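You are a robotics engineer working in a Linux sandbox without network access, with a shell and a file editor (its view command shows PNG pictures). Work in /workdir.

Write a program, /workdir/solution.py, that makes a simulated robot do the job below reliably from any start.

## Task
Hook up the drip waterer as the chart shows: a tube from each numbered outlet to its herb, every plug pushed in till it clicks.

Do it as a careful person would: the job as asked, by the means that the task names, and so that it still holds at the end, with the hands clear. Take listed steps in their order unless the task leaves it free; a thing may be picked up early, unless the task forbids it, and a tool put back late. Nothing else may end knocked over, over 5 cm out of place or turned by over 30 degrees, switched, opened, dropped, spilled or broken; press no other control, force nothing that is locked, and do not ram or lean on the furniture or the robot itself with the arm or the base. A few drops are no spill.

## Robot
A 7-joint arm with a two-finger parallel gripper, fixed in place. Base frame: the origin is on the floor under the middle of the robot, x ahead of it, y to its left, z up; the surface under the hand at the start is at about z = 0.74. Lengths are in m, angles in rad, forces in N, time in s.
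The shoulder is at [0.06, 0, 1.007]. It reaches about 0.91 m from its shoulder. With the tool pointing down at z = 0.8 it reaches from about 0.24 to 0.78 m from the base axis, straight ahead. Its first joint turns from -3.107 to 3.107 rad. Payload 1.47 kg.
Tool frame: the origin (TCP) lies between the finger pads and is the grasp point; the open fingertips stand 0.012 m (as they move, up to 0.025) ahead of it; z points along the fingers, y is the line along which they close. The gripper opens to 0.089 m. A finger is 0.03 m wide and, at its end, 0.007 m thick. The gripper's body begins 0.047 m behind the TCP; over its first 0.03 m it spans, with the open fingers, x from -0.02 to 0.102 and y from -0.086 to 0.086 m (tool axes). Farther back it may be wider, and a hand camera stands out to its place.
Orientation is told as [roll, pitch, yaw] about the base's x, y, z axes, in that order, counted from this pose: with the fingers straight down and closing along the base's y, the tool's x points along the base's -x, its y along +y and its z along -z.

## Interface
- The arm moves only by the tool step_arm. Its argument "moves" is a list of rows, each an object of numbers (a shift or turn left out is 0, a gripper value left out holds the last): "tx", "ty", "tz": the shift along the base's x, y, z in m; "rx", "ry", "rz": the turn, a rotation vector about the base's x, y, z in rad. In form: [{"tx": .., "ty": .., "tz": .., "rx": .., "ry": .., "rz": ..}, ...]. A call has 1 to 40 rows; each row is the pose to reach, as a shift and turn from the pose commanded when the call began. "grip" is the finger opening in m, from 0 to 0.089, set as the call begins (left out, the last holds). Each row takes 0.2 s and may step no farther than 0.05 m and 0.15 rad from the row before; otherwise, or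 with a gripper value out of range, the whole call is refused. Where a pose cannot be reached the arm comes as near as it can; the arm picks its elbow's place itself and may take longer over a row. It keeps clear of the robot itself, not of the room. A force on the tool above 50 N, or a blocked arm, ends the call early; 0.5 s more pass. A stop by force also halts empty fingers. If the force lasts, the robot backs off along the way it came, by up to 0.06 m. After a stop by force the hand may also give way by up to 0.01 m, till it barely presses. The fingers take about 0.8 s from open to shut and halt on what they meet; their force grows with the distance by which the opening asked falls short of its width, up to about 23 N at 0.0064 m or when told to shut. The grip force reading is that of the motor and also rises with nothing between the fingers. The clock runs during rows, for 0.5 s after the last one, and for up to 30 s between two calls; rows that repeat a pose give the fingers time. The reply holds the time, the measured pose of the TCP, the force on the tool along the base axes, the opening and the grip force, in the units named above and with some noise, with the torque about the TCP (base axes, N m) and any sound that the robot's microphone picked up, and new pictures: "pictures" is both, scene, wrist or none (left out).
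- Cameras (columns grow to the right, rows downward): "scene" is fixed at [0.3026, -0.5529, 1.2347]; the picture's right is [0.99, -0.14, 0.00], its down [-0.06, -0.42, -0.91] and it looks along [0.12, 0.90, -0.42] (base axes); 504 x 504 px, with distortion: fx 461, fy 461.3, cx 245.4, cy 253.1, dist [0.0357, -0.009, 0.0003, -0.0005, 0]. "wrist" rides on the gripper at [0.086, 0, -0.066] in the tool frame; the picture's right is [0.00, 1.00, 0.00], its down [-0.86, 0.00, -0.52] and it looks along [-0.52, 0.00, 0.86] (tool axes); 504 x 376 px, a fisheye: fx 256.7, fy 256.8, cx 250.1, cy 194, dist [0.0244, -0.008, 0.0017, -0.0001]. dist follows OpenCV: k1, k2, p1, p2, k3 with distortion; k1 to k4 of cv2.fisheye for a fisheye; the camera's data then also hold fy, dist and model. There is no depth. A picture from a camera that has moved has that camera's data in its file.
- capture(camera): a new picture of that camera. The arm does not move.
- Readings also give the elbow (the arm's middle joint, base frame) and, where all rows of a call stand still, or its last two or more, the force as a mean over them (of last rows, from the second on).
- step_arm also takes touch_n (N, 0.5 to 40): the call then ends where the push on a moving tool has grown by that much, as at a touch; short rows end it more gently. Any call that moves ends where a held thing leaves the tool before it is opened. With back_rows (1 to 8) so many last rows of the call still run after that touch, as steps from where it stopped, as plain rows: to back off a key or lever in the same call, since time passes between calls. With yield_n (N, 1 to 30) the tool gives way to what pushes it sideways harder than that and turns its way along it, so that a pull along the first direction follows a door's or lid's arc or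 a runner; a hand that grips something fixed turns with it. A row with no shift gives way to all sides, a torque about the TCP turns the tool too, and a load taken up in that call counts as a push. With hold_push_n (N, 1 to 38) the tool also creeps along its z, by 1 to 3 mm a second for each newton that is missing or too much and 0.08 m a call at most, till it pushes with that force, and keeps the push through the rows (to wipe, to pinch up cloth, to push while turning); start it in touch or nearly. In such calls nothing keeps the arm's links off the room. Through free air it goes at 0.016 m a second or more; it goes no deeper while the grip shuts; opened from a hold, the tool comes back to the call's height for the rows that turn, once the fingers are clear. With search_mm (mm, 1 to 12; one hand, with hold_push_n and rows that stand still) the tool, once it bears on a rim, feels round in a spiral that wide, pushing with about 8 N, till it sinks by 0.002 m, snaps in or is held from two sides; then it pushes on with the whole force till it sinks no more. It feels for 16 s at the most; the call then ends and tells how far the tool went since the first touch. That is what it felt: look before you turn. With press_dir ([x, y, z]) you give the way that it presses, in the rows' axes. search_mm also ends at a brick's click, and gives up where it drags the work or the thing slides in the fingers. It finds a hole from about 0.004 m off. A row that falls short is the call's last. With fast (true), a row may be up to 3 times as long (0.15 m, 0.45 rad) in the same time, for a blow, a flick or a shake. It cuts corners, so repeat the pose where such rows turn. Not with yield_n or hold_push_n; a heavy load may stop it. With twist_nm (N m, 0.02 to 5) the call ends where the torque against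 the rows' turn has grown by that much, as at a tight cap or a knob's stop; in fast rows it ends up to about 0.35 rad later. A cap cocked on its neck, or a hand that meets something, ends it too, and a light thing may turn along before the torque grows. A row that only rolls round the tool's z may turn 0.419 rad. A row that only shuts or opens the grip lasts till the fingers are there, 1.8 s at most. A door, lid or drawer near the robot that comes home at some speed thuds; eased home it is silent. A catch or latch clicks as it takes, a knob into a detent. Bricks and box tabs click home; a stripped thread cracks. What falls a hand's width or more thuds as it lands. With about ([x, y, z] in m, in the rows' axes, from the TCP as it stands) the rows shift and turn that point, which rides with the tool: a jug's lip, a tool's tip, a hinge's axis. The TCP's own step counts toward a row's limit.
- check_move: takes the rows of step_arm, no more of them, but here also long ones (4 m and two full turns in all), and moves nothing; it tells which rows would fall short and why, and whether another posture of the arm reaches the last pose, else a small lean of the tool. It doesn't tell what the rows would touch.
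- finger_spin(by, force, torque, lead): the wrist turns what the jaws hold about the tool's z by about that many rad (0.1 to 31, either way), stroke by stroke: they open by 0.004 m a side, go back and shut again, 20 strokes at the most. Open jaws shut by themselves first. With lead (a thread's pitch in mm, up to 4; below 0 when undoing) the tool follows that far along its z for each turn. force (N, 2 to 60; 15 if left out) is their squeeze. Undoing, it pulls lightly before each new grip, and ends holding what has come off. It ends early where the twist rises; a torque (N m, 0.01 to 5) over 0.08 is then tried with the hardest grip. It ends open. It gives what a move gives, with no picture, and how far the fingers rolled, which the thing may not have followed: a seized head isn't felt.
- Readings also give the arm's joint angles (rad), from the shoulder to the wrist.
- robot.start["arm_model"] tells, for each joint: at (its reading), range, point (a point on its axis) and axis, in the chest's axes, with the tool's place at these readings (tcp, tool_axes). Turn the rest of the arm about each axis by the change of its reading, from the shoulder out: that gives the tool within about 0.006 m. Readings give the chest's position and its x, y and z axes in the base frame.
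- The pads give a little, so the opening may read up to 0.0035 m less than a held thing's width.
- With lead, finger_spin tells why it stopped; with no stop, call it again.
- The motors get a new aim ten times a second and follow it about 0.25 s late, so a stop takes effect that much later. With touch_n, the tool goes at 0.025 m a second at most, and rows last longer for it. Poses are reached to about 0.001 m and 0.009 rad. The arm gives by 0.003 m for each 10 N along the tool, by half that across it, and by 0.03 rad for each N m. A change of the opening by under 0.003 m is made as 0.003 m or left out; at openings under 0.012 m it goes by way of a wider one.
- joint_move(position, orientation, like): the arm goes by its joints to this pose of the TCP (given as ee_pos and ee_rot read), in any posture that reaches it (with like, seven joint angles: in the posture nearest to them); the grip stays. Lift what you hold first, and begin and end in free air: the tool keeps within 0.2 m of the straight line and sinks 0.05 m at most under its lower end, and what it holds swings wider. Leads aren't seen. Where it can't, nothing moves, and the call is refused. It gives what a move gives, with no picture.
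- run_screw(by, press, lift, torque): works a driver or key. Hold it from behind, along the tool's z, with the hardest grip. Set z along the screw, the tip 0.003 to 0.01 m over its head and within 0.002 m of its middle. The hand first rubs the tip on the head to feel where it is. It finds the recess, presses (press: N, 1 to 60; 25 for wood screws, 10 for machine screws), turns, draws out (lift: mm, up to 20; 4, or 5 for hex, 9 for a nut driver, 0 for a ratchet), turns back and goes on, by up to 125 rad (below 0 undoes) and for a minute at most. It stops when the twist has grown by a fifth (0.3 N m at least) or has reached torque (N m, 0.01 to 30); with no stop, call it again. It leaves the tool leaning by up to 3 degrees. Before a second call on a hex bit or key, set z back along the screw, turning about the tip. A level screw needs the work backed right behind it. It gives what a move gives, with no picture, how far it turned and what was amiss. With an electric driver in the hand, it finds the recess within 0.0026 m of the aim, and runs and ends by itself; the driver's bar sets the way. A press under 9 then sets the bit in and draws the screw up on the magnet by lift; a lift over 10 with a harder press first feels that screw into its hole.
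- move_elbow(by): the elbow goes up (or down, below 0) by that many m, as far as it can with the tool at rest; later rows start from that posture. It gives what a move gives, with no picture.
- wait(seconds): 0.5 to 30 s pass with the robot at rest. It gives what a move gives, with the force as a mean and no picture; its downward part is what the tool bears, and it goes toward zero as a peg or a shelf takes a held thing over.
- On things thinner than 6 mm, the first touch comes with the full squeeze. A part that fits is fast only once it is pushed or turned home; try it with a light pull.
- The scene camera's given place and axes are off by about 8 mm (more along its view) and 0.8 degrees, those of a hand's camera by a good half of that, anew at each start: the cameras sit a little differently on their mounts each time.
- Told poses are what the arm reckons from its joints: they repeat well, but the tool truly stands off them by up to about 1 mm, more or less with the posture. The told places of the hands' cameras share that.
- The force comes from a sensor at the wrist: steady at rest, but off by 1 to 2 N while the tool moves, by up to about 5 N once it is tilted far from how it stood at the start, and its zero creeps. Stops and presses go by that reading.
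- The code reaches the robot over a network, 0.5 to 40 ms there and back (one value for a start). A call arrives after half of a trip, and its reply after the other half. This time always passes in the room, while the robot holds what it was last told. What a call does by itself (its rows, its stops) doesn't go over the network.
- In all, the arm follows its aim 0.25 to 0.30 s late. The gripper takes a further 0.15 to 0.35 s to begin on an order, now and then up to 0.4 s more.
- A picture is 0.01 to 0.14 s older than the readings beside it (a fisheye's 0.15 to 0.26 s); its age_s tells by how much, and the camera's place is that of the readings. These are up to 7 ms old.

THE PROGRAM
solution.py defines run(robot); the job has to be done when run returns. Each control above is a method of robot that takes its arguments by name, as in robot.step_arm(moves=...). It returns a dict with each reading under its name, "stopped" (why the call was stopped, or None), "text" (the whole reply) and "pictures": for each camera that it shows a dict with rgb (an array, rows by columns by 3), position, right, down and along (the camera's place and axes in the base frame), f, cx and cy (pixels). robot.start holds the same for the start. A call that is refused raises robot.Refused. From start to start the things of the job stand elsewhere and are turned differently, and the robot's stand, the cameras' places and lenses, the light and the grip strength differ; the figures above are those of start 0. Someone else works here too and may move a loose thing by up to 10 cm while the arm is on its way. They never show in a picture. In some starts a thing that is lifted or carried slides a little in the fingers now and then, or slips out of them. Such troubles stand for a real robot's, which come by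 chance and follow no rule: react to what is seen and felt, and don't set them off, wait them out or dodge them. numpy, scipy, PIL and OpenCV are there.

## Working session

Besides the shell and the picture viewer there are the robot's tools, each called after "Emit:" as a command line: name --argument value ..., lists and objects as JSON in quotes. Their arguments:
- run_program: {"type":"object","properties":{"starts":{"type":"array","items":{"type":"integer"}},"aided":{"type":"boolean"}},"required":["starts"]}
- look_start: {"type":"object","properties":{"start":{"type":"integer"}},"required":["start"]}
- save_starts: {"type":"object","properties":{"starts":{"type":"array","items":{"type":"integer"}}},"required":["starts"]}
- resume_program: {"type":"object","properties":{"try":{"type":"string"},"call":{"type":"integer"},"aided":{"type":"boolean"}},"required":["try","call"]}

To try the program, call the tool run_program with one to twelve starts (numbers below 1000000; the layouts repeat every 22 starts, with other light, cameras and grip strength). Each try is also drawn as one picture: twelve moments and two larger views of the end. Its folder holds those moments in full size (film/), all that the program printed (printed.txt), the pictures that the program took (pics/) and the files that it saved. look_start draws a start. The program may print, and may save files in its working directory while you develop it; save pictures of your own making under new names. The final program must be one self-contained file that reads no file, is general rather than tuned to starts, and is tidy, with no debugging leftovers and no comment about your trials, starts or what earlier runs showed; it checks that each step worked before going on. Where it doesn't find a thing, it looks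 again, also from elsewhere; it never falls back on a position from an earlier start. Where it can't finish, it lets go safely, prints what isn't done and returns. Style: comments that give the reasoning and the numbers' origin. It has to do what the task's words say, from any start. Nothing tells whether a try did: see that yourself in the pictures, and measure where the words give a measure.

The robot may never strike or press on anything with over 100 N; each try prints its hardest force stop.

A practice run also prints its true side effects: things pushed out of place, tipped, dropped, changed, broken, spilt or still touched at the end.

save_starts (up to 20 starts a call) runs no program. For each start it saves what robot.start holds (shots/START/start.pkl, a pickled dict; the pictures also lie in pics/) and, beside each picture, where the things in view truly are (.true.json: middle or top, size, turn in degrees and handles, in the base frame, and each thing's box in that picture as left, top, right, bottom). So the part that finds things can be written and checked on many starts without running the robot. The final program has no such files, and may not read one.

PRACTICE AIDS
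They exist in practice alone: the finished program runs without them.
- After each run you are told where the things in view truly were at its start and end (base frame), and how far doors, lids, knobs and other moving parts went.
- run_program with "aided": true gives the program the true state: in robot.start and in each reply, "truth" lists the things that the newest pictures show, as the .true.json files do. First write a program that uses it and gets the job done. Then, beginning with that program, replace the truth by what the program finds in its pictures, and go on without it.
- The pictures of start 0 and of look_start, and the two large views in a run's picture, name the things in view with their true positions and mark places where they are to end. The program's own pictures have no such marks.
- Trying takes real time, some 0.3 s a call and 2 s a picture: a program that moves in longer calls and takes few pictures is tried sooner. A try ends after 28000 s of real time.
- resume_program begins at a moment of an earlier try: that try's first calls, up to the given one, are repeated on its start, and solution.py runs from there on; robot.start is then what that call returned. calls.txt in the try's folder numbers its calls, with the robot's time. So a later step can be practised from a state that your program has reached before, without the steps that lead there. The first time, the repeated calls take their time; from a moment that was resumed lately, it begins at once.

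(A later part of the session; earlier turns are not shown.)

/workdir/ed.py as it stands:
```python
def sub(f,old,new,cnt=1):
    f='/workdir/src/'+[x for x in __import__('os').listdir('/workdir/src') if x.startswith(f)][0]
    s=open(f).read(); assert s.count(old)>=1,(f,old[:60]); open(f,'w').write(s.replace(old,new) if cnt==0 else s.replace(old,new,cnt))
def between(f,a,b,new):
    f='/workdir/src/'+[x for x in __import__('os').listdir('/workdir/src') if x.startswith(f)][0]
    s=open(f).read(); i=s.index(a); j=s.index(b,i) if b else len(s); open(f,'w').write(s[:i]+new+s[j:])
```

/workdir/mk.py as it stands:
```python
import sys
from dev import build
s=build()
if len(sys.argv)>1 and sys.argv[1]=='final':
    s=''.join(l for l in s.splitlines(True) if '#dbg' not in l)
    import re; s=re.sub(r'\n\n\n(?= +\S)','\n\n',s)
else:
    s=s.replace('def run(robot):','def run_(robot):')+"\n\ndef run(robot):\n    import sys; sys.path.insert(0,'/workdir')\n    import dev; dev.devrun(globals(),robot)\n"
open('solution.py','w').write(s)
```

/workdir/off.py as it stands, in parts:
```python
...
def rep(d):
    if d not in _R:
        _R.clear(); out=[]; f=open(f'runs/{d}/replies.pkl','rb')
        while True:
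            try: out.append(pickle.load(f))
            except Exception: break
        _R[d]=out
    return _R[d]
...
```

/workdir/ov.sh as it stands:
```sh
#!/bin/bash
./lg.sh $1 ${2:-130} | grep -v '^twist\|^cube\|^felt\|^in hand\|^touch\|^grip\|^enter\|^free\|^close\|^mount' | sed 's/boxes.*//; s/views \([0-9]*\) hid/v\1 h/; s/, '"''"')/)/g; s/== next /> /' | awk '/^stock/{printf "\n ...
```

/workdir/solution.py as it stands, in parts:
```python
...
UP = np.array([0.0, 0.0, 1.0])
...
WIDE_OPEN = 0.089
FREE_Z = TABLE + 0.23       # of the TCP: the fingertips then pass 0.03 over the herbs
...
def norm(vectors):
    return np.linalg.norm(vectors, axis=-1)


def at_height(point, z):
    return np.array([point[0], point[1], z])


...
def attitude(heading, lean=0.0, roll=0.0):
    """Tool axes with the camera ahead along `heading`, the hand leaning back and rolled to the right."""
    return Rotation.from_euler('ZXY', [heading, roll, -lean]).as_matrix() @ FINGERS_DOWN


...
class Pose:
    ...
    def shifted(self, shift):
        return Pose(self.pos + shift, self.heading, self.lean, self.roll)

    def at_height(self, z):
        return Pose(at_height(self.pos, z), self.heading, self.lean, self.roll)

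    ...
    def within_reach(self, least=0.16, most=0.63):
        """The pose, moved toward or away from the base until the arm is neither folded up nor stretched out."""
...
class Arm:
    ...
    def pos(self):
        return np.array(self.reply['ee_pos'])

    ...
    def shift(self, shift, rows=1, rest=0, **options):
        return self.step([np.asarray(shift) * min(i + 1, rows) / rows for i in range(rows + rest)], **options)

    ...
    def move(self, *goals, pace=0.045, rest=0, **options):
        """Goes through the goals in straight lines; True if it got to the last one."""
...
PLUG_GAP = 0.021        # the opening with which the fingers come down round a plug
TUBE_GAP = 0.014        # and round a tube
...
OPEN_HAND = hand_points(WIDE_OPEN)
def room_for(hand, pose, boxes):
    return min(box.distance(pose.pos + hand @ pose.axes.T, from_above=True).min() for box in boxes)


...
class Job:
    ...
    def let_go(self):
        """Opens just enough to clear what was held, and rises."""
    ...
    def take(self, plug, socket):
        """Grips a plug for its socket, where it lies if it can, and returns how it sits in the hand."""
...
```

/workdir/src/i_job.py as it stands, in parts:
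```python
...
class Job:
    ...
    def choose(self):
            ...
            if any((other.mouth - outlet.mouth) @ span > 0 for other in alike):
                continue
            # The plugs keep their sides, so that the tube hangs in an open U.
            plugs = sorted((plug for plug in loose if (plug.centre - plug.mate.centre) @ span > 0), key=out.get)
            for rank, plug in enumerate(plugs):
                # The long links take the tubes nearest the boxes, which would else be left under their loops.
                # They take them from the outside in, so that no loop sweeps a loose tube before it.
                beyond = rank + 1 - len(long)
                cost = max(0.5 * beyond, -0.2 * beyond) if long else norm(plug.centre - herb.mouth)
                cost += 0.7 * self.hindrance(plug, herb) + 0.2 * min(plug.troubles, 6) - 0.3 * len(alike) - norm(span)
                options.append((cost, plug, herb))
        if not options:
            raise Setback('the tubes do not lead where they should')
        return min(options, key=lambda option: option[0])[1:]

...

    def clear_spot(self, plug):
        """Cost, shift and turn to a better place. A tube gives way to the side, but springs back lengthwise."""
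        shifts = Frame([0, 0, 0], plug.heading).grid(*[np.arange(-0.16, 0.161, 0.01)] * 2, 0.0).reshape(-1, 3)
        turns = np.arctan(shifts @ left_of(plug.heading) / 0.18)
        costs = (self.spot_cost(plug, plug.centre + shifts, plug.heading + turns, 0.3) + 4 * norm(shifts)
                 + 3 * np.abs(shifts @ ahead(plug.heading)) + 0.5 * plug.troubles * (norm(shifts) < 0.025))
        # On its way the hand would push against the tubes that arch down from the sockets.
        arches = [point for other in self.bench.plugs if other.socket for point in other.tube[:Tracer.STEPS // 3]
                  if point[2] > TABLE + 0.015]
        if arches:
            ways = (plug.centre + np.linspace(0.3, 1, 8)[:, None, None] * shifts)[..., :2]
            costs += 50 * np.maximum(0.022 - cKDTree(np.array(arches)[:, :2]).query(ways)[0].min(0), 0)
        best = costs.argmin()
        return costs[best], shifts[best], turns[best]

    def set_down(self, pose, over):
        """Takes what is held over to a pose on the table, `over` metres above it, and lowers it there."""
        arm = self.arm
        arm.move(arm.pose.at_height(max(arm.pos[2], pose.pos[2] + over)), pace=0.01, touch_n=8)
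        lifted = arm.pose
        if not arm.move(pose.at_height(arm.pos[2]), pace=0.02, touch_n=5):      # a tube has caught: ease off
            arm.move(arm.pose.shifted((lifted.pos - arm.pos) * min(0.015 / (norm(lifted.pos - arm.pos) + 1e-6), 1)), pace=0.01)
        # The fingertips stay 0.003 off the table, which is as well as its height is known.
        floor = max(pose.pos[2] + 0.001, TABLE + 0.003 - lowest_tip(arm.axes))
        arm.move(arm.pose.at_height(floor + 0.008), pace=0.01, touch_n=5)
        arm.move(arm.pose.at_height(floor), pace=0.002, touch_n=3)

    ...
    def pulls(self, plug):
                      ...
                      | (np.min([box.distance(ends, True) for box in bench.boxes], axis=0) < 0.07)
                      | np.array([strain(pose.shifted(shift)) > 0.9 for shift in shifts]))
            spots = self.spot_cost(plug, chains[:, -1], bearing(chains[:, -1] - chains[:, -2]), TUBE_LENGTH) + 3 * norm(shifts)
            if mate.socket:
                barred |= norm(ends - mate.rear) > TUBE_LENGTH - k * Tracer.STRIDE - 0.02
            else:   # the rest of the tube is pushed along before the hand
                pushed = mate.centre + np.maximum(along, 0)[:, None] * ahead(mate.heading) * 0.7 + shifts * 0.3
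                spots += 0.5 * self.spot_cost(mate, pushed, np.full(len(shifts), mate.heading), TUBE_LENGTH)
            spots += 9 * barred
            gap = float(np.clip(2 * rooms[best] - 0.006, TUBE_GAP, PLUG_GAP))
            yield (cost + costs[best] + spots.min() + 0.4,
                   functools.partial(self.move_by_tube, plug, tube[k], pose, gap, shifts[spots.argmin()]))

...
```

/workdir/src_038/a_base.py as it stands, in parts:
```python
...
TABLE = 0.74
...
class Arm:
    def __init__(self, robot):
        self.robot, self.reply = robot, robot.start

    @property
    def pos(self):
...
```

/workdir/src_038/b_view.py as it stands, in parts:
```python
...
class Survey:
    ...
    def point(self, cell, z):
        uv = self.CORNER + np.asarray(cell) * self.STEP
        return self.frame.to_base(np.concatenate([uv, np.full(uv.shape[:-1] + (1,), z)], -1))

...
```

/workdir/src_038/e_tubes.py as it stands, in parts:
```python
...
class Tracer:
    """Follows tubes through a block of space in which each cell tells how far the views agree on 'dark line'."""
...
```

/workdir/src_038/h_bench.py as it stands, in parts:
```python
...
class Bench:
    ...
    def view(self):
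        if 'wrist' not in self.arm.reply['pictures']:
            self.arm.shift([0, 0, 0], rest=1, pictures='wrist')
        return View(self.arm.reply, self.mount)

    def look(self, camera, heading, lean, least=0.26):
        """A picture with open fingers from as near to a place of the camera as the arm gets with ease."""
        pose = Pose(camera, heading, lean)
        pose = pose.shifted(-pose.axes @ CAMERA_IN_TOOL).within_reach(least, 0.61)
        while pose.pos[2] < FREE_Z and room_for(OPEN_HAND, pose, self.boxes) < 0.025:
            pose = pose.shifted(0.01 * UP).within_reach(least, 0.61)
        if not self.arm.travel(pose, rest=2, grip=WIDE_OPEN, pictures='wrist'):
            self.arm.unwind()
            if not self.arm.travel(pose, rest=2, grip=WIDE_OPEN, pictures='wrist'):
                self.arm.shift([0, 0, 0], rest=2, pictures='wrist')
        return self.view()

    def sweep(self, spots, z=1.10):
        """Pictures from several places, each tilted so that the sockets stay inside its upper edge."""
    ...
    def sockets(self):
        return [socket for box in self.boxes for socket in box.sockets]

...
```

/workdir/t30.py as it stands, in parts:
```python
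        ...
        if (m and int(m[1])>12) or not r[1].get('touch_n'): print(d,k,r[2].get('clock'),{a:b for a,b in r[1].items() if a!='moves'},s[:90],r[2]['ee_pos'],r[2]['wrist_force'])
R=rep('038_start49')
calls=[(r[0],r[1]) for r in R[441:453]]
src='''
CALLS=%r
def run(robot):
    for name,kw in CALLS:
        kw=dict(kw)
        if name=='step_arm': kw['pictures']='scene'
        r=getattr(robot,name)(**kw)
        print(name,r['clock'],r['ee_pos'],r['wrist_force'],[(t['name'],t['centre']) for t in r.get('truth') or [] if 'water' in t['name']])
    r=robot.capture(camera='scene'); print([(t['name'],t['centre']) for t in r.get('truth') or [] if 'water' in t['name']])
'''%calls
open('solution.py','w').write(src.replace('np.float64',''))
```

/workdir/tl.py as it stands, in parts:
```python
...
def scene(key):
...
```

```bash
cd /workdir; python mk.py final; wc -l solution.py; ls runs/039_start49/pics | grep png | tail -16; python - <<'E'
import cv2,glob,numpy as np
fs=sorted(glob.glob('/workdir/runs/039_start49/pics/*scene.png'))[-13:]
ims=[cv2.imread(f) for f in fs]
print(len(ims),[f[-14:] for f in fs])
sel=[ims[k] for k in (4,5,9,10)]
cv2.imwrite('/workdir/v/a.png',np.vstack([np.hstack([cv2.resize(i[170:370,130:430],None,fx=2.5,fy=2.5,interpolation=cv2.INTER_CUBIC) for i in sel[a:a+2]]) for a in (0,2)]))
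E
```

```text
1870 solution.py
498_wrist.png
499_scene.png
500_scene.png
501_scene.png
502_scene.png
503_scene.png
504_scene.png
505_scene.png
506_scene.png
507_scene.png
508_scene.png
509_scene.png
511_scene.png
12 ['/499_scene.png', '/500_scene.png', '/501_scene.png', '/502_scene.png', '/503_scene.png', '/504_scene.png', '/505_scene.png', '/506_scene.png', '/507_scene.png', '/508_scene.png', '/509_scene.png', '/511_scene.png']
```

View /workdir/v/a.png

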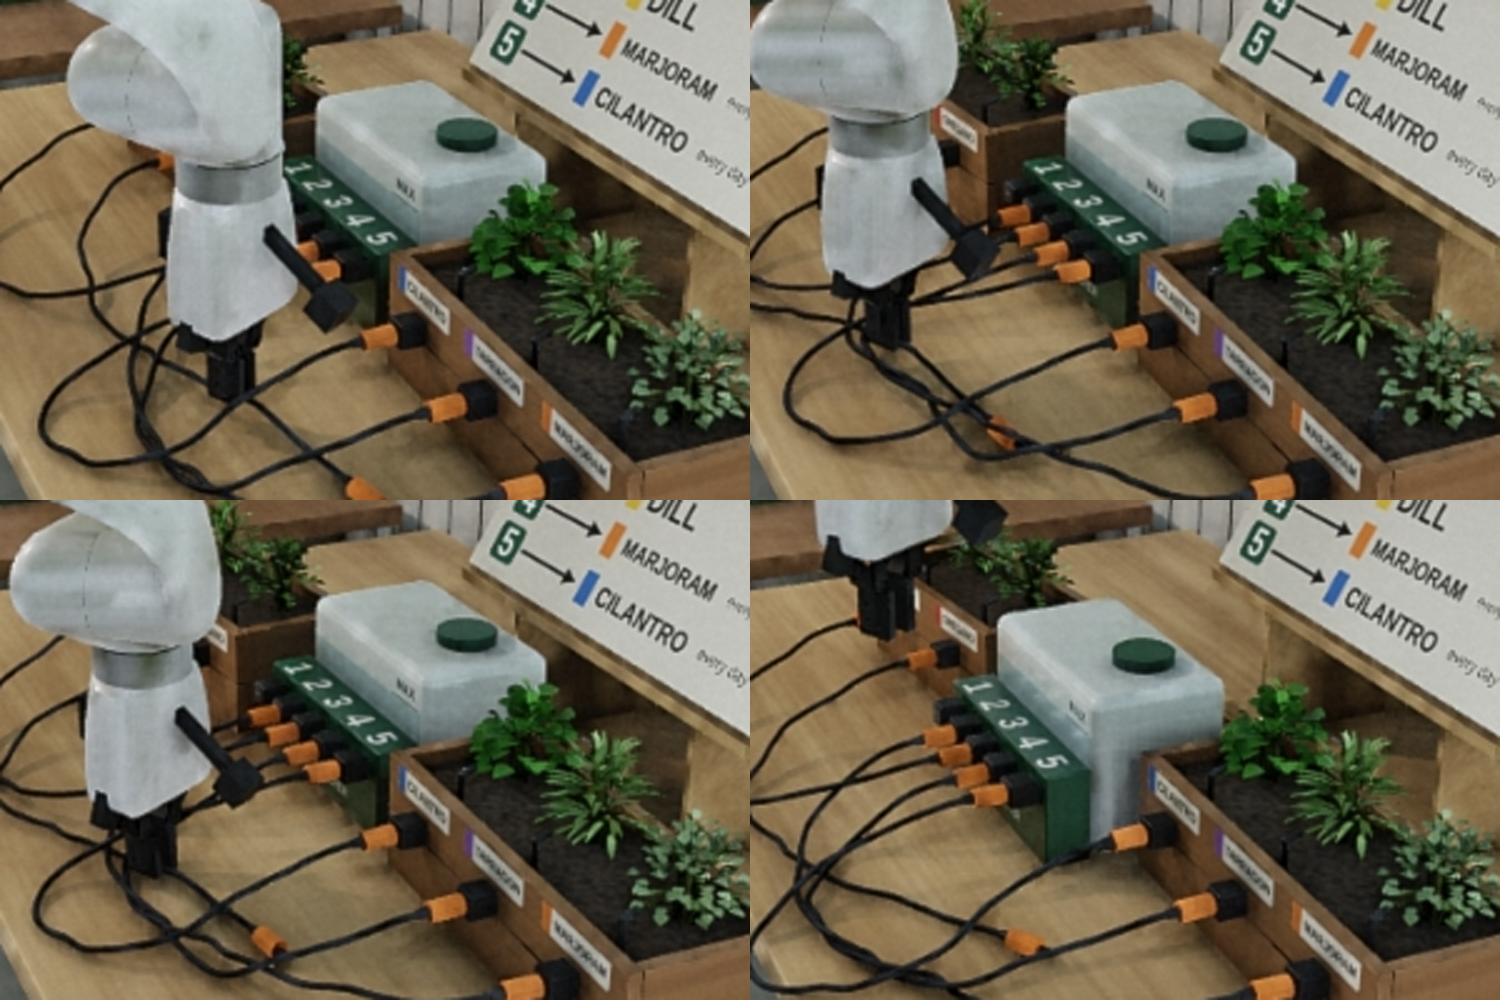

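```bash
cd /workdir; cp -r src src_039; cat ed.py mk.py; python - <<'E'
from ed import *
between('i','    def let_go(self):','    def take(self, plug, socket):','''    def let_go(self):
        """Opens just enough to clear what was held, and rises."""
        arm = self.arm
        if arm.opening < PLUG_GAP - 0.003:
            arm.shift([0, 0, 0], grip=PLUG_GAP + 0.001 if arm.opening > 0.009 else TUBE_GAP)
        pose = arm.pose
        if pose.pos[2] < FREE_Z - 0.005:
            clear = pose.shifted(attitude(pose.heading, 0.0, pose.roll) @ [0, 0, -0.03])
            arm.move(clear, pace=0.03)
            # A tube may hang on a finger's joints, and 5 N on it can drag the waterer along. Opening sheds it.
            for _ in range(5):
                tare = arm.force
                if arm.move(clear.at_height(max(FREE_Z, clear.pos[2])).within_reach(), pace=0.02, touch_n=2):
                    break
                say('hooked?', (arm.force - tare).round(1))  #dbg
                if norm(arm.force - tare) > 1.2 and room_for(OPEN_HAND, arm.pose, self.bench.boxes) > 0.015:
                    arm.shift(-UP * 0.01, rest=4, grip=WIDE_OPEN if arm.opening < 0.05 else PLUG_GAP)

''')
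E
cat > t31.py <<'E'
from off import *
R=rep('038_start49')
calls=[(r[0],r[1]) for r in R[441:451]]
import subprocess; subprocess.run(['python','mk.py'])
src=open('solution.py').read()
src+='''
CALLS=%r
def run(robot):
    global say
    say=print
    job=Job(robot); job.bench.boxes=[]
    globals()['room_for']=lambda *a:1
    for name,kw in CALLS:
        job.arm.reply=getattr(robot,name)(**kw)
    step=job.arm.step
    def st(rows,**o):
        r=step(rows,**dict(o,pictures='scene')); print(o,r['clock'],r['ee_pos'],r['wrist_force'],r['opening'],r['stopped'],[t['centre'] for t in r.get('truth') or [] if 'water' in t['name']]); return r
    job.arm.step=st
    job.let_go()
'''%calls
open('solution.py','w').write(src.replace('np.float64(','float('))
E
python t31.py; tail -5 solution.py | cut -c1-200
```

```text
def sub(f,old,new,cnt=1):
    f='/workdir/src/'+[x for x in __import__('os').listdir('/workdir/src') if x.startswith(f)][0]
    s=open(f).read(); assert s.count(old)>=1,(f,old[:60]); open(f,'w').write(s.replace(old,new) if cnt==0 else s.replace(old,new,cnt))
def between(f,a,b,new):
    f='/workdir/src/'+[x for x in __import__('os').listdir('/workdir/src') if x.startswith(f)][0]
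    s=open(f).read(); i=s.index(a); j=s.index(b,i) if b else len(s); open(f,'w').write(s[:i]+new+s[j:])
import sys
from dev import build
s=build()
if len(sys.argv)>1 and sys.argv[1]=='final':
    s=''.join(l for l in s.splitlines(True) if '#dbg' not in l)
    import re; s=re.sub(r'\n\n\n(?= +\S)','\n\n',s)
else:
    s=s.replace('def run(robot):','def run_(robot):')+"\n\ndef run(robot):\n    import sys; sys.path.insert(0,'/workdir')\n    import dev; dev.devrun(globals(),robot)\n"
open('solution.py','w').write(s)
    step=job.arm.step
    def st(rows,**o):
        r=step(rows,**dict(o,pictures='scene')); print(o,r['clock'],r['ee_pos'],r['wrist_force'],r['opening'],r['stopped'],[t['centre'] for t in r.get('truth') or [] if 'water' in t['name']]); return 
    job.arm.step=st
    job.let_go()
```

Emit:
resume_program --try "038_start49" --call 440 --aided true

```text
start 49: the program ran to its end; ended at 1425 s after 17 calls; force stops 0; side effects: drip tube is still touched; drip tube is still touched; picture: runs/040_start49/film.png
truly, at the start (base frame, m): drip tube middle [0.34, 0.399, 0.745]; tube plug middle [0.415, 0.686, 0.747], turned -11.0 degrees; tube plug middle [0.306, 0.108, 0.747], turned -172.0 degrees; drip tube middle [0.354, 0.381, 0.743]; tube plug middle [0.354, 0.678, 0.747], turned -7.0 degrees; tube plug middle [0.357, 0.085, 0.747], turned -9.0 degrees; drip tube middle [0.426, 0.162, 0.745]; tube plug middle [0.406, 0.46, 0.748], turned -104.0 degrees; tube plug middle [0.439, -0.136, 0.747], turned 179.0 degrees; drip tube middle [0.4, 0.26, 0.743]; tube plug middle [0.423, 0.557, 0.747], turned -2.0 degrees; tube plug middle [0.385, -0.037, 0.747], turned -176.0 degrees; drip tube middle [0.46, 0.293, 0.743]; tube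 plug middle [0.461, 0.592, 0.747], turned -1.0 degrees; tube plug middle [0.458, -0.005, 0.747], turned -180.0 degrees; drip waterer middle [0.633, 0.356, 0.816], turned -89.0 degrees
truly, at the end (base frame, m): drip tube middle [0.38, 0.225, 0.829]; tube plug middle [0.531, 0.274, 0.802], turned -91.0 degrees; tube plug middle [0.525, 0.158, 0.802], turned -94.0 degrees; drip tube middle [0.373, 0.492, 0.778]; tube plug middle [0.484, 0.663, 0.802], turned 96.0 degrees; tube plug middle [0.529, 0.353, 0.802], turned 94.0 degrees; drip tube middle [0.401, 0.221, 0.811]; tube plug middle [0.529, 0.393, 0.802], turned -87.0 degrees; tube plug middle [0.525, 0.048, 0.802], turned -96.0 degrees; drip tube middle [0.41, 0.156, 0.814]; tube plug middle [0.529, 0.313, 0.803], turned -91.0 degrees; tube plug middle [0.522, -0.061, 0.802], turned -97.0 degrees; drip tube middle [0.356, 0.381, 0.756]; tube plug middle [0.498, 0.545, 0.802], turned 89.0 degrees; tube plug middle [0.431, 0.13, 0.748], turned -148.0 degrees; drip waterer middle [0.634, 0.356, 0.816], turned -89.0 degrees
{'grip': 0.022000000000000002} 1416.4 [0.3816, 0.2765, 0.768] [2.3, -0.2, 1.8] 0.0224 None [[0.634, 0.356, 0.816]]
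{} 1417.3 [0.3802, 0.2768, 0.797] [1.3, -0.1, 0.2] 0.0216 None [[0.634, 0.356, 0.816]]
{'touch_n': 2} 1419.4 [0.3808, 0.2764, 0.8289] [1.0, -0.1, -0.4] 0.0216 stopped in row 2: the force on the tool changed by as much as was asked; the commanded pose now lies on the row's line, as far along as the tool got [[0.634, 0.356, 0.816]]
hooked? [-0.3  0.  -0.6]
{'touch_n': 2} 1421.0 [0.3815, 0.2765, 0.844] [1.0, -0.2, -0.5] 0.0216 stopped in row 2: the force on the tool changed by as much as was asked; the commanded pose now lies on the row's line, as far along as the tool got [[0.634, 0.356, 0.816]]
hooked? [ 0.  -0.1 -0.1]
{'touch_n': 2} 1422.0 [0.3819, 0.2765, 0.8472] [1.3, 0.2, -0.5] 0.0216 stopped in row 1: the force on the tool changed by as much as was asked; the commanded pose now lies on the row's line, as far along as the tool got [[0.634, 0.356, 0.816]]
hooked? [0.3 0.4 0. ]
{'touch_n': 2} 1423.2 [0.3814, 0.2761, 0.8531] [2.1, 0.1, -0.9] 0.0216 stopped in row 1: the force on the tool changed by as much as was asked; the commanded pose now lies on the row's line, as far along as the tool got [[0.634, 0.356, 0.816]]
hooked? [ 0.8 -0.1 -0.4]
{'touch_n': 2} 1424.6 [0.3818, 0.2764, 0.8639] [2.7, 0.2, -1.4] 0.022 stopped in row 1: the force on the tool changed by as much as was asked; the commanded pose now lies on the row's line, as far along as the tool got [[0.634, 0.356, 0.816]]
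hooked? [ 0.6  0.1 -0.5]
```

```bash
cd /workdir; cat > t31.py <<'E'
from off import *
R=rep('038_start49')
calls=[(r[0],r[1]) for r in R[441:451]]
import subprocess; subprocess.run(['python','mk.py'])
src=open('solution.py').read()
src+='''
CALLS=%r
def run(robot):
    global say
    say=print
    job=Job(robot); job.bench.boxes=[]
    globals()['room_for']=lambda *a:1
    for name,kw in CALLS:
        job.arm.reply=getattr(robot,name)(**kw)
    step=job.arm.step
    def st(rows,**o):
        r=step(rows,**dict(o,pictures='scene')); print(o,r['clock'],r['ee_pos'],job.arm.force,r['opening'],r['stopped'],[t['centre'] for t in r.get('truth') or [] if 'water' in t['name']]); return r
    job.arm.step=st
    arm=job.arm
    arm.shift(UP*.03,rest=2)
    arm.shift(UP*.03,rest=2)
    arm.shift(UP*.02,rest=2)
    arm.shift(UP*0,rest=5,grip=WIDE_OPEN)
    for k in range(4):
        arm.shift(UP*.025,rest=2)
        if norm(arm.force)>4: break
'''%calls
open('solution.py','w').write(src.replace('np.float64(','float('))
E
python t31.py
```

```text
(no output)
```

Emit:
resume_program --try "038_start49" --call 440 --aided true

```text
start 49: the program ran to its end; ended at 1426 s after 18 calls; force stops 0; side effects: none; picture: runs/041_start49/film.png
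truly, at the start (base frame, m): drip tube middle [0.34, 0.399, 0.745]; tube plug middle [0.415, 0.686, 0.747], turned -11.0 degrees; tube plug middle [0.306, 0.108, 0.747], turned -172.0 degrees; drip tube middle [0.354, 0.381, 0.743]; tube plug middle [0.354, 0.678, 0.747], turned -7.0 degrees; tube plug middle [0.357, 0.085, 0.747], turned -9.0 degrees; drip tube middle [0.426, 0.162, 0.745]; tube plug middle [0.406, 0.46, 0.748], turned -104.0 degrees; tube plug middle [0.439, -0.136, 0.747], turned 179.0 degrees; drip tube middle [0.4, 0.26, 0.743]; tube plug middle [0.423, 0.557, 0.747], turned -2.0 degrees; tube plug middle [0.385, -0.037, 0.747], turned -176.0 degrees; drip tube middle [0.46, 0.293, 0.743]; tube plug middle [0.461, 0.592, 0.747], turned -1.0 degrees; tube plug middle [0.458, -0.005, 0.747], turned -180.0 degrees; drip waterer middle [0.633, 0.356, 0.816], turned -89.0 degrees
truly, at the end (base frame, m): drip tube middle [0.378, 0.218, 0.771]; tube plug middle [0.53, 0.274, 0.802], turned -90.0 degrees; tube plug middle [0.525, 0.158, 0.802], turned -95.0 degrees; drip tube middle [0.371, 0.495, 0.773]; tube plug middle [0.484, 0.663, 0.802], turned 96.0 degrees; tube plug middle [0.528, 0.353, 0.802], turned 94.0 degrees; drip tube middle [0.402, 0.212, 0.77]; tube plug middle [0.528, 0.393, 0.802], turned -87.0 degrees; tube plug middle [0.525, 0.048, 0.802], turned -96.0 degrees; drip tube middle [0.406, 0.142, 0.769]; tube plug middle [0.529, 0.313, 0.802], turned -88.0 degrees; tube plug middle [0.522, -0.061, 0.802], turned -97.0 degrees; drip tube middle [0.356, 0.38, 0.755]; tube plug middle [0.498, 0.545, 0.802], turned 90.0 degrees; tube plug middle [0.43, 0.129, 0.748], turned -147.0 degrees; drip waterer middle [0.633, 0.356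, 0.816], turned -89.0 degrees
{} 1416.4 [0.3802, 0.2768, 0.7971] [-0.43 -0.44  0.43] 0.014 None [[0.634, 0.356, 0.816]]
{} 1417.5 [0.3804, 0.2766, 0.8275] [-0.55 -0.2   0.23] 0.014 None [[0.634, 0.356, 0.816]]
{} 1418.7 [0.3805, 0.2771, 0.8474] [ 0.79 -0.25 -0.48] 0.014 None [[0.634, 0.356, 0.816]]
{'grip': 0.089} 1421.4 [0.3801, 0.2767, 0.8474] [ 7.43  1.39 -2.43] 0.0888 None [[0.633, 0.356, 0.816]]
{} 1422.6 [0.3802, 0.2774, 0.8723] [-0.7   0.2   0.62] 0.0883 None [[0.633, 0.356, 0.816]]
{} 1423.7 [0.3804, 0.2771, 0.898] [-0.89  0.17  0.59] 0.0883 None [[0.633, 0.356, 0.816]]
{} 1424.9 [0.3799, 0.2767, 0.922] [-0.89  0.34  0.7 ] 0.0883 None [[0.633, 0.356, 0.816]]
{} 1426.0 [0.3804, 0.2768, 0.9483] [-0.67  0.29  0.75] 0.0883 None [[0.633, 0.356, 0.816]]
```

```bash
cd /workdir; python mk.py final; python - <<'E'
import cv2,glob,numpy as np
fs=sorted(glob.glob('/workdir/runs/041_start49/pics/*scene.png'))[-8:]
ims=[cv2.imread(f) for f in fs]
sel=[ims[k] for k in (0,2,3,5)]
cv2.imwrite('/workdir/v/a.png',np.vstack([np.hstack([cv2.resize(i[190:340,130:330],None,fx=3.5,fy=3.5,interpolation=cv2.INTER_CUBIC) for i in sel[a:a+2]]) for a in (0,2)]))
E
```

```text
(no output)
```

View /workdir/v/a.png

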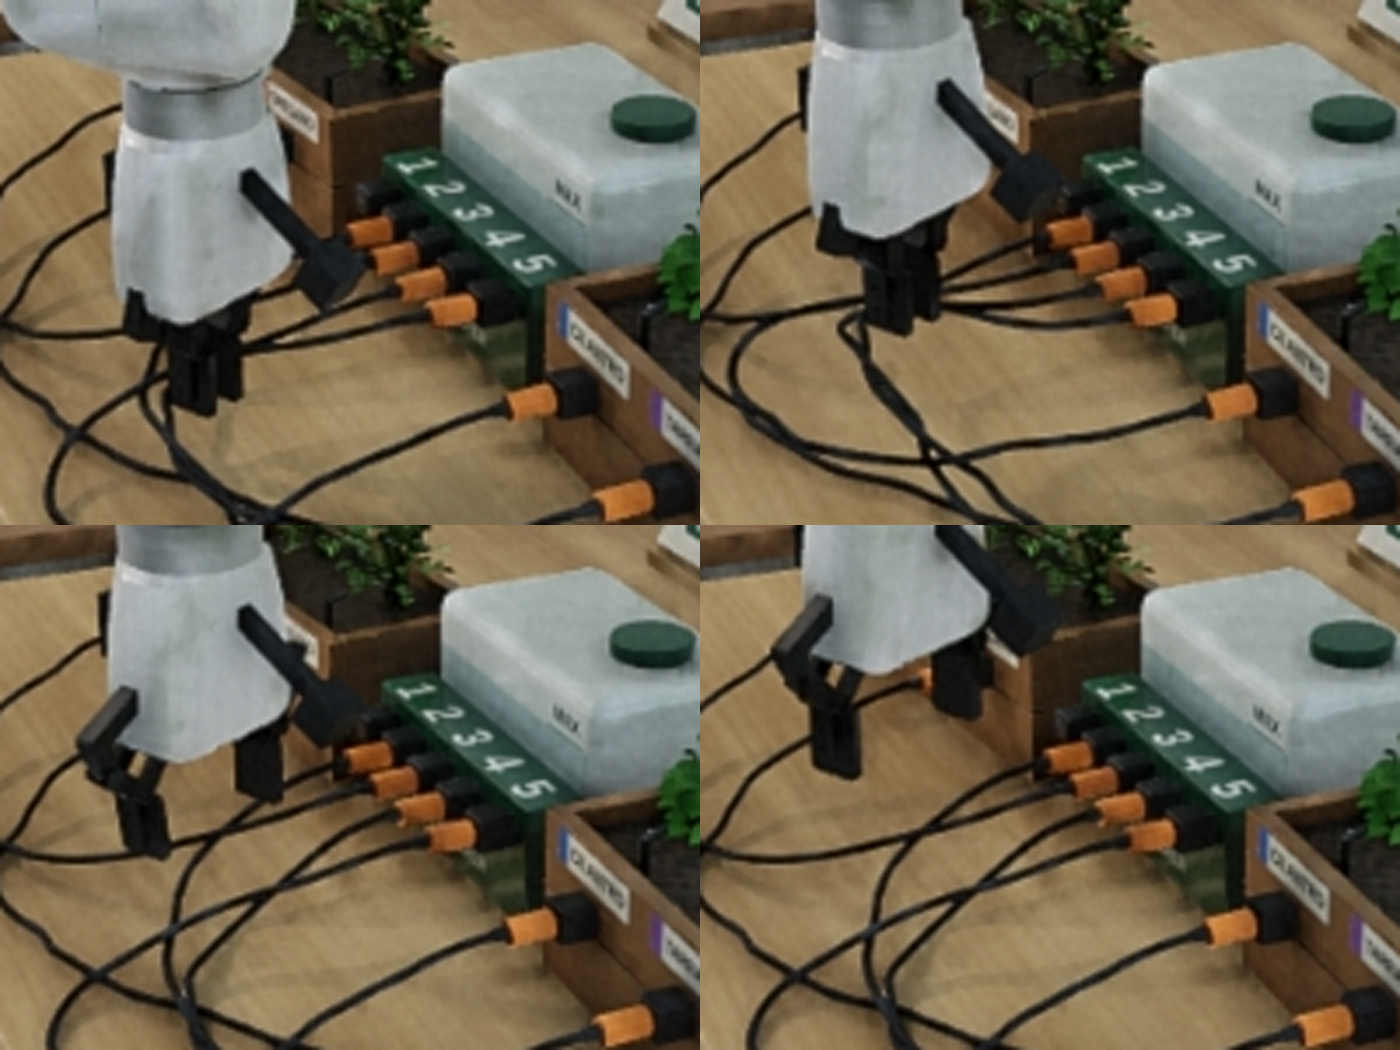

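```bash
cd /workdir; python - <<'E'
from ed import *
between('i','    def let_go(self):','    def take(self, plug, socket):','''    def let_go(self):
        """Opens just enough to clear what was held, and rises."""
        arm = self.arm
        if arm.opening < PLUG_GAP - 0.003:
            arm.shift([0, 0, 0], grip=PLUG_GAP + 0.001 if arm.opening > 0.009 else TUBE_GAP)
        pose = arm.pose
        if pose.pos[2] > FREE_Z - 0.005:
            return
        clear = pose.shifted(attitude(pose.heading, 0.0, pose.roll) @ [0, 0, -0.03])
        rise = clear.at_height(max(FREE_Z, clear.pos[2])).within_reach().pos - clear.pos
        # Tubes may hang on the fingers' edges, and 5 N on them drags the waterer along. Opening wide sheds them.
        for share in np.linspace(0, 1, int(norm(rise) / 0.035) + 2):
            arm.move(clear.shifted(rise * share), rest=2)
            lower = arm.pose.shifted(-UP * 0.015)
            if norm(arm.force - arm.unloaded) > 1.5 and room_for(OPEN_HAND, lower, self.bench.boxes) > 0.01:
                say('hooked', (arm.force - arm.unloaded).round(1))  #dbg
                arm.move(lower, rest=4, grip=WIDE_OPEN if arm.opening < 0.05 else PLUG_GAP)

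''')
sub('a','''        self.robot, self.reply = robot, robot.start
''','''        self.robot, self.reply = robot, robot.start
        self.unloaded = self.force      # the force reading in free air, which creeps
''')
sub('h','''                self.arm.shift([0, 0, 0], rest=2, pictures='wrist')
        return self.view()
''','''                self.arm.shift([0, 0, 0], rest=2, pictures='wrist')
        self.arm.unloaded = self.arm.force
        return self.view()
''')
between('i','''        # On its way the hand would push against the tubes that arch''','''        best = costs.argmin()''','''        costs += self.arch_cost(plug.centre, shifts)
''')
sub('i','''    def clear_spot(self, plug):''','''    def arch_cost(self, start, shifts):
        """Up to 1.1 for ways along which the fingers would push into the tubes that arch down from the sockets."""
        arches = [point[:2] for plug in self.bench.plugs if plug.socket for point in plug.tube[:Tracer.STEPS // 3]
                  if point[2] > TABLE + 0.015]
        ways = (start + np.linspace(0.3, 1, 12)[:, None, None] * shifts)[..., :2]
        return 50 * np.maximum(0.022 - cKDTree(arches).query(ways)[0].min(0), 0) if arches else 0.0

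    def clear_spot(self, plug):''')
sub('i','''            spots += 9 * barred
''','''            spots += 9 * barred + 3 * self.arch_cost(tube[k], shifts)
''')
sub('i','''pace=0.02, touch_n=5):      # a tube has caught: ease off
            arm.move(arm.pose.shifted((lifted.pos - arm.pos) * min(0.015 /''','''pace=0.02, touch_n=4):      # a tube has caught: ease off
            arm.move(arm.pose.shifted((lifted.pos - arm.pos) * min(0.035 /''')
E
grep -n -A14 'def distance' src/d_boxes.py; cat src/e_tubes.py; cat t19.py; ./ov.sh 038_start49 160
```

```text
43:    def distance(self, points, from_above=False):
44-        """To the box and the plugs in it; `from_above` counts the room under an overhang as taken."""
45-        local, gaps = self.frame.to_local(points), []
46-        for low, high in self.blocks():
47-            low = at_height(low, TABLE - 1) if from_above else low
48-            gaps.append(norm(np.maximum(np.maximum(low - local, local - high), 0)))
49-        return np.min(gaps, axis=0)
50-
51-
52-def make_boxes():
53-    return [Box('waterer', 5, 0.04, 0.21, 0.184, (0.05, 0.090), 0.140),
54-            Box('long herb box', 3, 0.11, 0.34, 0.154, (0.07, 0.102), 0.165),
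55-            Box('short herb box', 2, 0.12, 0.245, 0.154, (0.07, 0.102), 0.165)]
56-
57-


# ---------------------------------------------------------------- tubes

class Tracer:
    """Follows tubes through a block of space in which each cell tells how far the views agree on 'dark line'."""
    LAYER = 0.004
    LAYERS = range(-24, 26)     # above the table, and below it for loops that hang over its edge
    STEPS = 70
    STRIDE = TUBE_LENGTH / STEPS
    FLOOR = TABLE + TUBE_R

    def __init__(self, survey, boxes):
        self.survey = survey
        self.cost = np.empty((len(self.LAYERS),) + survey.SHAPE, np.uint8)
        cells = survey.point(np.moveaxis(np.indices(survey.SHAPE), 0, -1), 0.0)
        solid = np.zeros(survey.SHAPE, bool)
        for box in boxes:
            u, v, _ = np.moveaxis(box.frame.to_local(cells), -1, 0)
            solid |= (u > CUBE - 0.002) & (u < box.depth) & (np.abs(v) < box.width / 2)
        beyond = ~survey.on_table() & (survey.frame.to_local(cells)[..., 0] < -0.15)
        self.floor = self.FLOOR + beyond * self.LAYERS[0] * self.LAYER
        for cost, k in zip(self.cost, self.LAYERS):
            doubt, count = survey.level('no_tube', self.FLOOR + k * self.LAYER)
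            # Where no view can tell, a tube is neither likely nor ruled out.
            cost[:] = 255 * np.where(solid, 1, np.sqrt((doubt * count + 0.3 * 0.3) / (count + 0.3)))

    def cost_at(self, points):
        cell = self.survey.cell(points)
        layer = (points[..., 2] - self.FLOOR) / self.LAYER - self.LAYERS[0]
        return ndimage.map_coordinates(self.cost, [layer, cell[..., 0], cell[..., 1]], float, order=1, mode='nearest') / 255

    def floor_at(self, points):
        return ndimage.map_coordinates(self.floor, self.survey.cell(points).T, order=0, mode='nearest')

    def follow(self, start, targets):
        """Beam search from a plug's rear: cost and path of one tube's length to each target, and last to anywhere."""
        stride = self.STRIDE
        turns, tilts = (a.ravel() * DEG for a in np.meshgrid([0, 6, -6, 13, -13, 22, -22], [0, 9, -9]))
        bending = 1.0 * (turns / (22 * DEG)) ** 2 + 0.12 * (tilts / (9 * DEG)) ** 2
        ends = np.array([plug.rear for plug in targets + [start]])
        ends[:, 2] = np.maximum(ends[:, 2], self.floor_at(ends))
        pos = ends[-1:]
        yaw, pitch, cost = np.array([start.heading + np.pi]), np.array([-start.pitch]), np.zeros(1)
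        history, arrivals = [(pos, None)], {}
        for step in range(1, self.STEPS + 6):
            parent = np.repeat(np.arange(len(pos)), len(turns))
            yaw, pitch = (yaw[:, None] + turns).ravel(), (pitch[:, None] + tilts).ravel()
            way = np.c_[np.cos(yaw) * np.cos(pitch), np.sin(yaw) * np.cos(pitch), np.sin(pitch)]
            new = pos[parent] + stride * way
            sunk = np.maximum(self.floor_at(new) - new[:, 2], 0)
            pitch[sunk > 0] = 0.0
            new[:, 2] += sunk
            doubt = (self.cost_at(new) + self.cost_at((new + pos[parent]) / 2)) / 2
            cost = (cost[parent] + np.tile(bending, len(pos)) + doubt + 2 * doubt ** 2 + 2 * np.abs(new[:, 2] - self.FLOOR)
                    + 99 * (sunk > stride))
            # Of paths that reach the same spot in the same direction only the cheapest goes on, and of those
            # in one neighbourhood only a few dozen, which leaves room for a tube that shows badly for a while.
            order = np.argsort(cost)
            order = order[cost[order] < cost.min() + 40]
            key = np.round(np.c_[new[order] / [0.0035, 0.0035, 0.008], yaw[order] / 0.25]).astype(np.int64)
            order = order[np.sort(np.unique(key @ [10 ** 9, 10 ** 6, 10 ** 3, 1], return_index=True)[1])]
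            region = np.round(new[order, :2] / 0.03).astype(np.int64) @ [1000, 1]
            by_region = np.argsort(region, kind='stable')
            rank = np.arange(len(order)) - np.searchsorted(region[by_region], region[by_region])
            keep = order[np.sort(by_region[rank < 40])[:900]]
            pos, yaw, pitch, cost = new[keep], yaw[keep], pitch[keep], cost[keep]
            history.append((pos, parent[keep]))
            # A path that goes down over the table's edge needs no more proof: what hangs there shows poorly.
            total = np.where(pos[:, 2] < TABLE - 0.03, cost * self.STEPS / step - 15, cost if step == self.STEPS else np.inf)
            if step <= self.STEPS and total.min() < arrivals.get(len(targets), (np.inf,))[0]:
                arrivals[len(targets)] = (total.min(), step, total.argmin())
            if step >= self.STEPS - 6:
                for k, target in enumerate(targets):
                    gap = ends[k] - pos
                    left = gap @ ahead(target.heading)
                    total = (cost * self.STEPS / step + (gap @ left_of(target.heading) / 0.002) ** 2 + (gap[:, 2] / 0.006) ** 2
                             + (wrap(yaw - target.heading) / 0.35) ** 2 + 99 * (np.abs(left) > 0.6 * stride)
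                             + ((step * stride + left - TUBE_LENGTH) / 0.007) ** 2)
                    best = total.argmin()
                    if total[best] < arrivals.get(k, (np.inf,))[0]:
                        arrivals[k] = (total[best], step, best)
        results = []
        for k in range(len(targets) + 1):
            total, step, index = arrivals[k]
            path = []
            for points, parent in history[step::-1]:
                path.append(points[index])
                index = None if parent is None else parent[index]
            path.reverse()
            while k == len(targets) and len(path) <= self.STEPS:
                path.append(path[-1] + stride * (0.2 * ahead(bearing(path[-1] - path[-2])) - 0.98 * UP))
            results.append((total, np.array(path)))
        return results


def pairings(items):
    if not items:
        yield []
    for k in range(1, len(items)):
        for rest in pairings(items[1:k] + items[k + 1:]):
            yield [(items[0], items[k])] + rest


def link_plugs(tracer, plugs, bias):
    """Pairs the plugs up by their tubes and turns each the right way round. `bias[a, b]` adds to a pair's cost."""
    lost = 110      # a tube that is there costs 25 to 60; beyond this a trace says no more than 'not found'
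    ends = []
    for k, plug in enumerate(plugs):
        options = [] if plug.hidden else [plug] if plug.socket else [plug, plug.reversed()]
        # The tube's end is the one where the dark goes on beyond the length of a stem.
        doubts = [tracer.cost_at(p.rear - np.array([0.008, 0.012, 0.016])[:, None] * p.axis).mean()
                  - 0.2 * (p is plug and plug.way_known) for p in options]
        ends += [(k, p, 40 * (doubt - min(doubts))) for p, doubt in zip(options, doubts) if doubt < min(doubts) + 0.3]
    found = [tracer.follow(end, [p for _, p, _ in ends]) for _, end, _ in ends]
    links = {pair: [(99 * lost,)] for pair in itertools.combinations(range(len(plugs)), 2)}
    for a, (k, end, doubt) in enumerate(ends):
        for b, (m, other, other_doubt) in enumerate(ends):
            if k < m:
                (there, path), (back, back_path) = found[a][b], found[b][a]
                cost, path = min(there, back) + min(abs(there - back), 8) / 2, path if there <= back else back_path[::-1]
                paths = (path, path[::-1]) if cost < lost else (found[a][-1][1], found[b][-1][1])
                # However badly it shows, a tube can't span more than its length.
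                cost = min(cost, lost) + lost * (norm(end.rear - other.rear) > TUBE_LENGTH + 0.02)
                links[k, m].append((cost + doubt + other_doubt, end, other, *paths))
        cost, path = found[a][-1]
        unseen = Plug(path[-1] + (path[-1] - path[-2]) * (COLLAR + BODY / 2) / tracer.STRIDE, bearing(path[-1] - path[-3]))
        for m in range(k + 1, len(plugs)):
            if plugs[m].hidden:
                links[k, m].append((min(cost + 20, lost) + doubt, end, unseen, path, path[::-1]))
    links = {pair: min(options, key=lambda option: option[0]) for pair, options in links.items()}
    ranked = sorted((sum(links[pair][0] + bias[pair] for pair in pairing), pairing)
                    for pairing in pairings(list(range(len(plugs)))))
    for total, pairing in ranked[::-1]:
        for a, b in pairing:
            plugs[a].regret[plugs[b]] = plugs[b].regret[plugs[a]] = total - ranked[0][0]
    for a, b in ranked[0][1]:
        cost, first, second, path, back_path = links[a, b]
        for plug, end, mate, points in ((plugs[a], first, plugs[b], path), (plugs[b], second, plugs[a], back_path)):
            plug.centre, plug.heading, plug.pitch, plug.mate, plug.tube = end.centre, end.heading, end.pitch, mate, points
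            plug.cost = cost  #dbg
from off import *
import time,sys
outs=[];L=[]
for a in sys.argv[1:]:
    d,k=a.split(':'); k=int(k)
    j=job_at(d,k); b=j.bench; t=time.time(); was=b.plugs; frames=[x.frame for x in b.boxes]
    V=b.survey.views; b.plugs=b.old or []; b.sweep=lambda *a,**k:[]
    b.take_stock(V); t1=time.time()-t
    print(d,k,'t %.1f'%t1,'box',[round(float(norm(x.frame.origin-f.origin))*1000,1) for x,f in zip(b.boxes,frames)],'plug',max(round(float(min(norm(p.centre-q.centre) for q in was))*1000,1) for p in b.plugs if not p.hidden),[(round(p.cost),round(min(999,sorted(p.regret.values())[1]))) for i,p in enumerate(b.plugs) if p.mate in b.plugs[i:]])
    f=f'v/t{len(outs)}.png'; cv2.imwrite(f,draw(b.survey,b.boxes,b.plugs)); outs.append(f); L.append(a)
    q=j.overhanging(); p,s=(q,None) if q else j.choose(); print('   next',s and s.name,b.row.to_local(p.centre),s and j.hindrance(p,s))
    o=sorted([*j.lifts(p,s),*j.pulls(p)],key=lambda o:o[0])
    print('   ',[(round(float(c),1),('top',round(a.args[1].lean/DEG),round(a.args[1].roll/DEG),a.args[3] is not None) if len(a.args)==4 else (int(np.argmin(norm(p.tube-a.args[1]))),(b.row.axes@a.args[4])[:2].round(2).tolist())) for c,a in o[:4]],'t %.1f'%(time.time()-t-t1))
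mont(outs,2,'v/a.png',1,L)

1 v11 h 0 | > herb 4 [-0.174 -0.376 0.747] -91 0.0
2 v11 h 0 | > outlet 4 [-0.126 0.1 0.746] 71 1.0 | rearrange 0 [(2.29, 13), (3.28, 47), (3.44, 'top'), (4.04, 9), (4.59, 17), (4.64, 43), (5.87, 'topX'), (6.58, 27), (6.65, 31)] | by tube [-0.159 -0.018 0.743] [-0.1102 -0.1945 0. ] 0.8584 0.0 0.014 | SETBACK a tube could not be gripped
3 v11 h 0 | > outlet 4 [-0.125 0.1 0.746] 71 1.0 | rearrange 1 [(0.52, 'top'), (2.13, 12), (2.97, 'topX'), (3.28, 47), (3.74, 18), (3.99, 9), (4.32, 44), (6.13, 24), (6.58, 31)] | by top [ 0.022 -0.0286 0. ] -9
4 v6 h 0 | > herb 2 [-0.119 -0.481 0.746] -74 0.0
5 v6 h 0 | > outlet 2 [-0.168 0.13 0.747] 76 1.0 | rearrange 0 [(0.1, 'top'), (1.41, 3), (2.53, 'topX'), (5.08, 11), (5.82, 17), (6.54, 42), (6.56, 37), (6.65, 29), (6.65, 48)] | by top [ 0.0386 -0.0106 0. ] -13
6 v6 h 0 | > herb 3 [-0.169 0.335 0.747] 79 0.0
7 v6 h 0 | > outlet 3 [-0.215 -0.186 0.747] -89 1.0 | rearrange 0 [(0.24, 'top'), (1.66, 10), (1.69, 'topX'), (1.76, 6), (2.56, 41), (2.58, 45), (4.03, 37), (5.25, 17), (5.91, 27)] | by top [0.07 0.0012 0. ] 21 | SETBACK a plug slipped out of the fingers
8 v6 h 0 | > outlet 3 [-0.216 -0.186 0.747] -90 1.0 | rearrange 1 [(0.24, 'top'), (1.68, 10), (1.7, 'topX'), (1.77, 7), (2.58, 41), (2.61, 45), (4.17, 17), (4.85, 37), (5.33, 28)] | by top [0.07 0.0001 0. ] 21
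9 v6 h 0 | > herb 5 [-0.248 -0.222 0.746] -96 0.0
10 v6 h 0 | > outlet 5 [-0.151 0.286 0.748] 63 1.0 | rearrange 0 [(0.79, 6), (0.87, 10), (1.39, 30), (1.41, 31), (1.44, 38), (1.62, 'top'), (3.79, 17), (4.94, 46)] | by tube [-0.178 0.222 0.746] [ 0.0558 -0.083 0. ] 0.669 0.0025 0.016
11 v6 h 0 | > outlet 5 [-0.092 0.204 0.746] 46 0.69 | rearrange 0 [(0.52, 'top'), (0.57, 3), (0.66, 10), (0.84, 25), (0.93, 31), (1.05, 38), (2.43, 53), (2.48, 23), (3.1, 45)] | by top [-0.0287 0.0132 0. ] 9
12 v6 h 0 | > herb 1 [-0.066 0.245 0.745] 87 1.0 | rearrange 0 [(1.01, 'top'), (1.03, 10), (1.62, 3), (1.77, 45), (1.84, 17), (2.07, 59), (2.68, 42), (2.71, 'topX'), (2.79, 57)] | by top [-0.0412 -0.0175 0. ] 13
13 v6 h 0 | > outlet 1 [-0.095 -0.304 0.747] -78 1.0 | rearrange 0 [(1.2, 16), (1.21, 17), (1.29, 3), (1.57, 46), (2.02, 52), (2.16, 'top'), (2.33, 37), (2.53, 24), (3.15, 44)] | by tube [-0.131 -0.159 0.743] [-0.0516 0.1629 0. ] 0.4493 -0.0005 0.021
14 v6 h 0 | > outlet 1 [-0.12 -0.213 0.745] -62 1.0 | rearrange 0 [(0.68, 'top'), (0.79, 4), (1.39, 10), (1.61, 42), (1.63, 45), (2.2, 'topX'), (3.08, 29), (3.27, 22), (4.1, 37)] | by top [-0.0163 -0.0322 0. ] -9
15 v6 h 0
```

```bash
cd /workdir; python - <<'E'
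from ed import *
sub('i','cost = max(0.5 * beyond, -0.2 * beyond)','cost = max(0.75 * beyond, -0.2 * beyond)')
E
python t19.py 038_start49:13 038_start50:11 038_start50:12 038_start50:1 038_start50:2 038_start50:3 2>&1 | cut -c1-260
```

```text
038_start49 13 t 7.7 box [0.0, 0.0, 0.0] plug 0.0 [(40, 209), (40, 209), (35, 208), (44, 208), (30, 289)]
   next outlet 1 [-0.095 -0.304  0.747] 1.0
    [(1.3, (3, [-0.08, 0.02])), (1.4, (16, [-0.13, 0.11])), (1.6, (17, [-0.06, 0.04])), (1.9, (46, [-0.04, 0.06]))] t 0.5
038_start50 11 t 7.5 box [0.0, 0.0, 0.0] plug 0.0 [(62, 263), (65, 254), (61, 246), (76, 243), (60, 243)]
   next outlet 1 [-0.151 -0.261  0.748] 1.0
    [(1.1, (11, [-0.07, 0.1])), (1.2, (27, [0.01, 0.14])), (1.2, (31, [0.01, 0.14])), (1.3, ('top', 0, 0, True))] t 0.5
038_start50 12 t 7.9 box [0.0, 0.0, 0.0] plug 0.0 [(53, 225), (69, 241), (58, 206), (110, 206), (63, 245)]
   next outlet 1 [-0.208 -0.179  0.744] 1.0
    [(1.8, ('top', 0, 0, True)), (2.4, (41, [0.06, 0.06])), (2.5, (45, [0.06, 0.08])), (3.0, (7, [0.04, 0.28]))] t 0.5
038_start50 1 t 17.4 box [0.0, 0.4, 0.5] plug 0.0 [(37, 92), (33, 65), (33, 1), (44, 105), (35, 1)]
   next herb 4 [-0.07  -0.338  0.746] 0.0
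    [(0.3, ('top', 0, 0, True)), (1.7, (52, [0.06, 0.06])), (1.8, ('top', 0, 0, False)), (2.0, (10, [0.0, 0.08]))] t 0.8
038_start50 2 t 17.2 box [0.2, 0.2, 0.2] plug 0.3 [(46, 151), (36, 216), (43, 1), (31, 1), (47, 190)]
   next outlet 4 [-0.11   0.09   0.747] 1.0
    [(0.3, ('top', 0, 0, True)), (1.9, ('top', 0, 0, False)), (4.8, (6, [0.03, -0.2])), (6.3, (15, [-0.02, -0.02]))] t 0.6
038_start50 3 t 16.7 box [0.4, 0.5, 0.3] plug 0.7 [(64, 253), (45, 200), (27, 1), (26, 1), (46, 220)]
   next the herb of outlet 3 [-0.122  0.346  0.746] 0.0
    [(0.5, ('top', 25, 0, True)), (1.1, (10, [-0.06, 0.0])), (1.5, (3, [-0.07, -0.22])), (2.5, (17, [-0.06, 0.0]))] t 0.8
```

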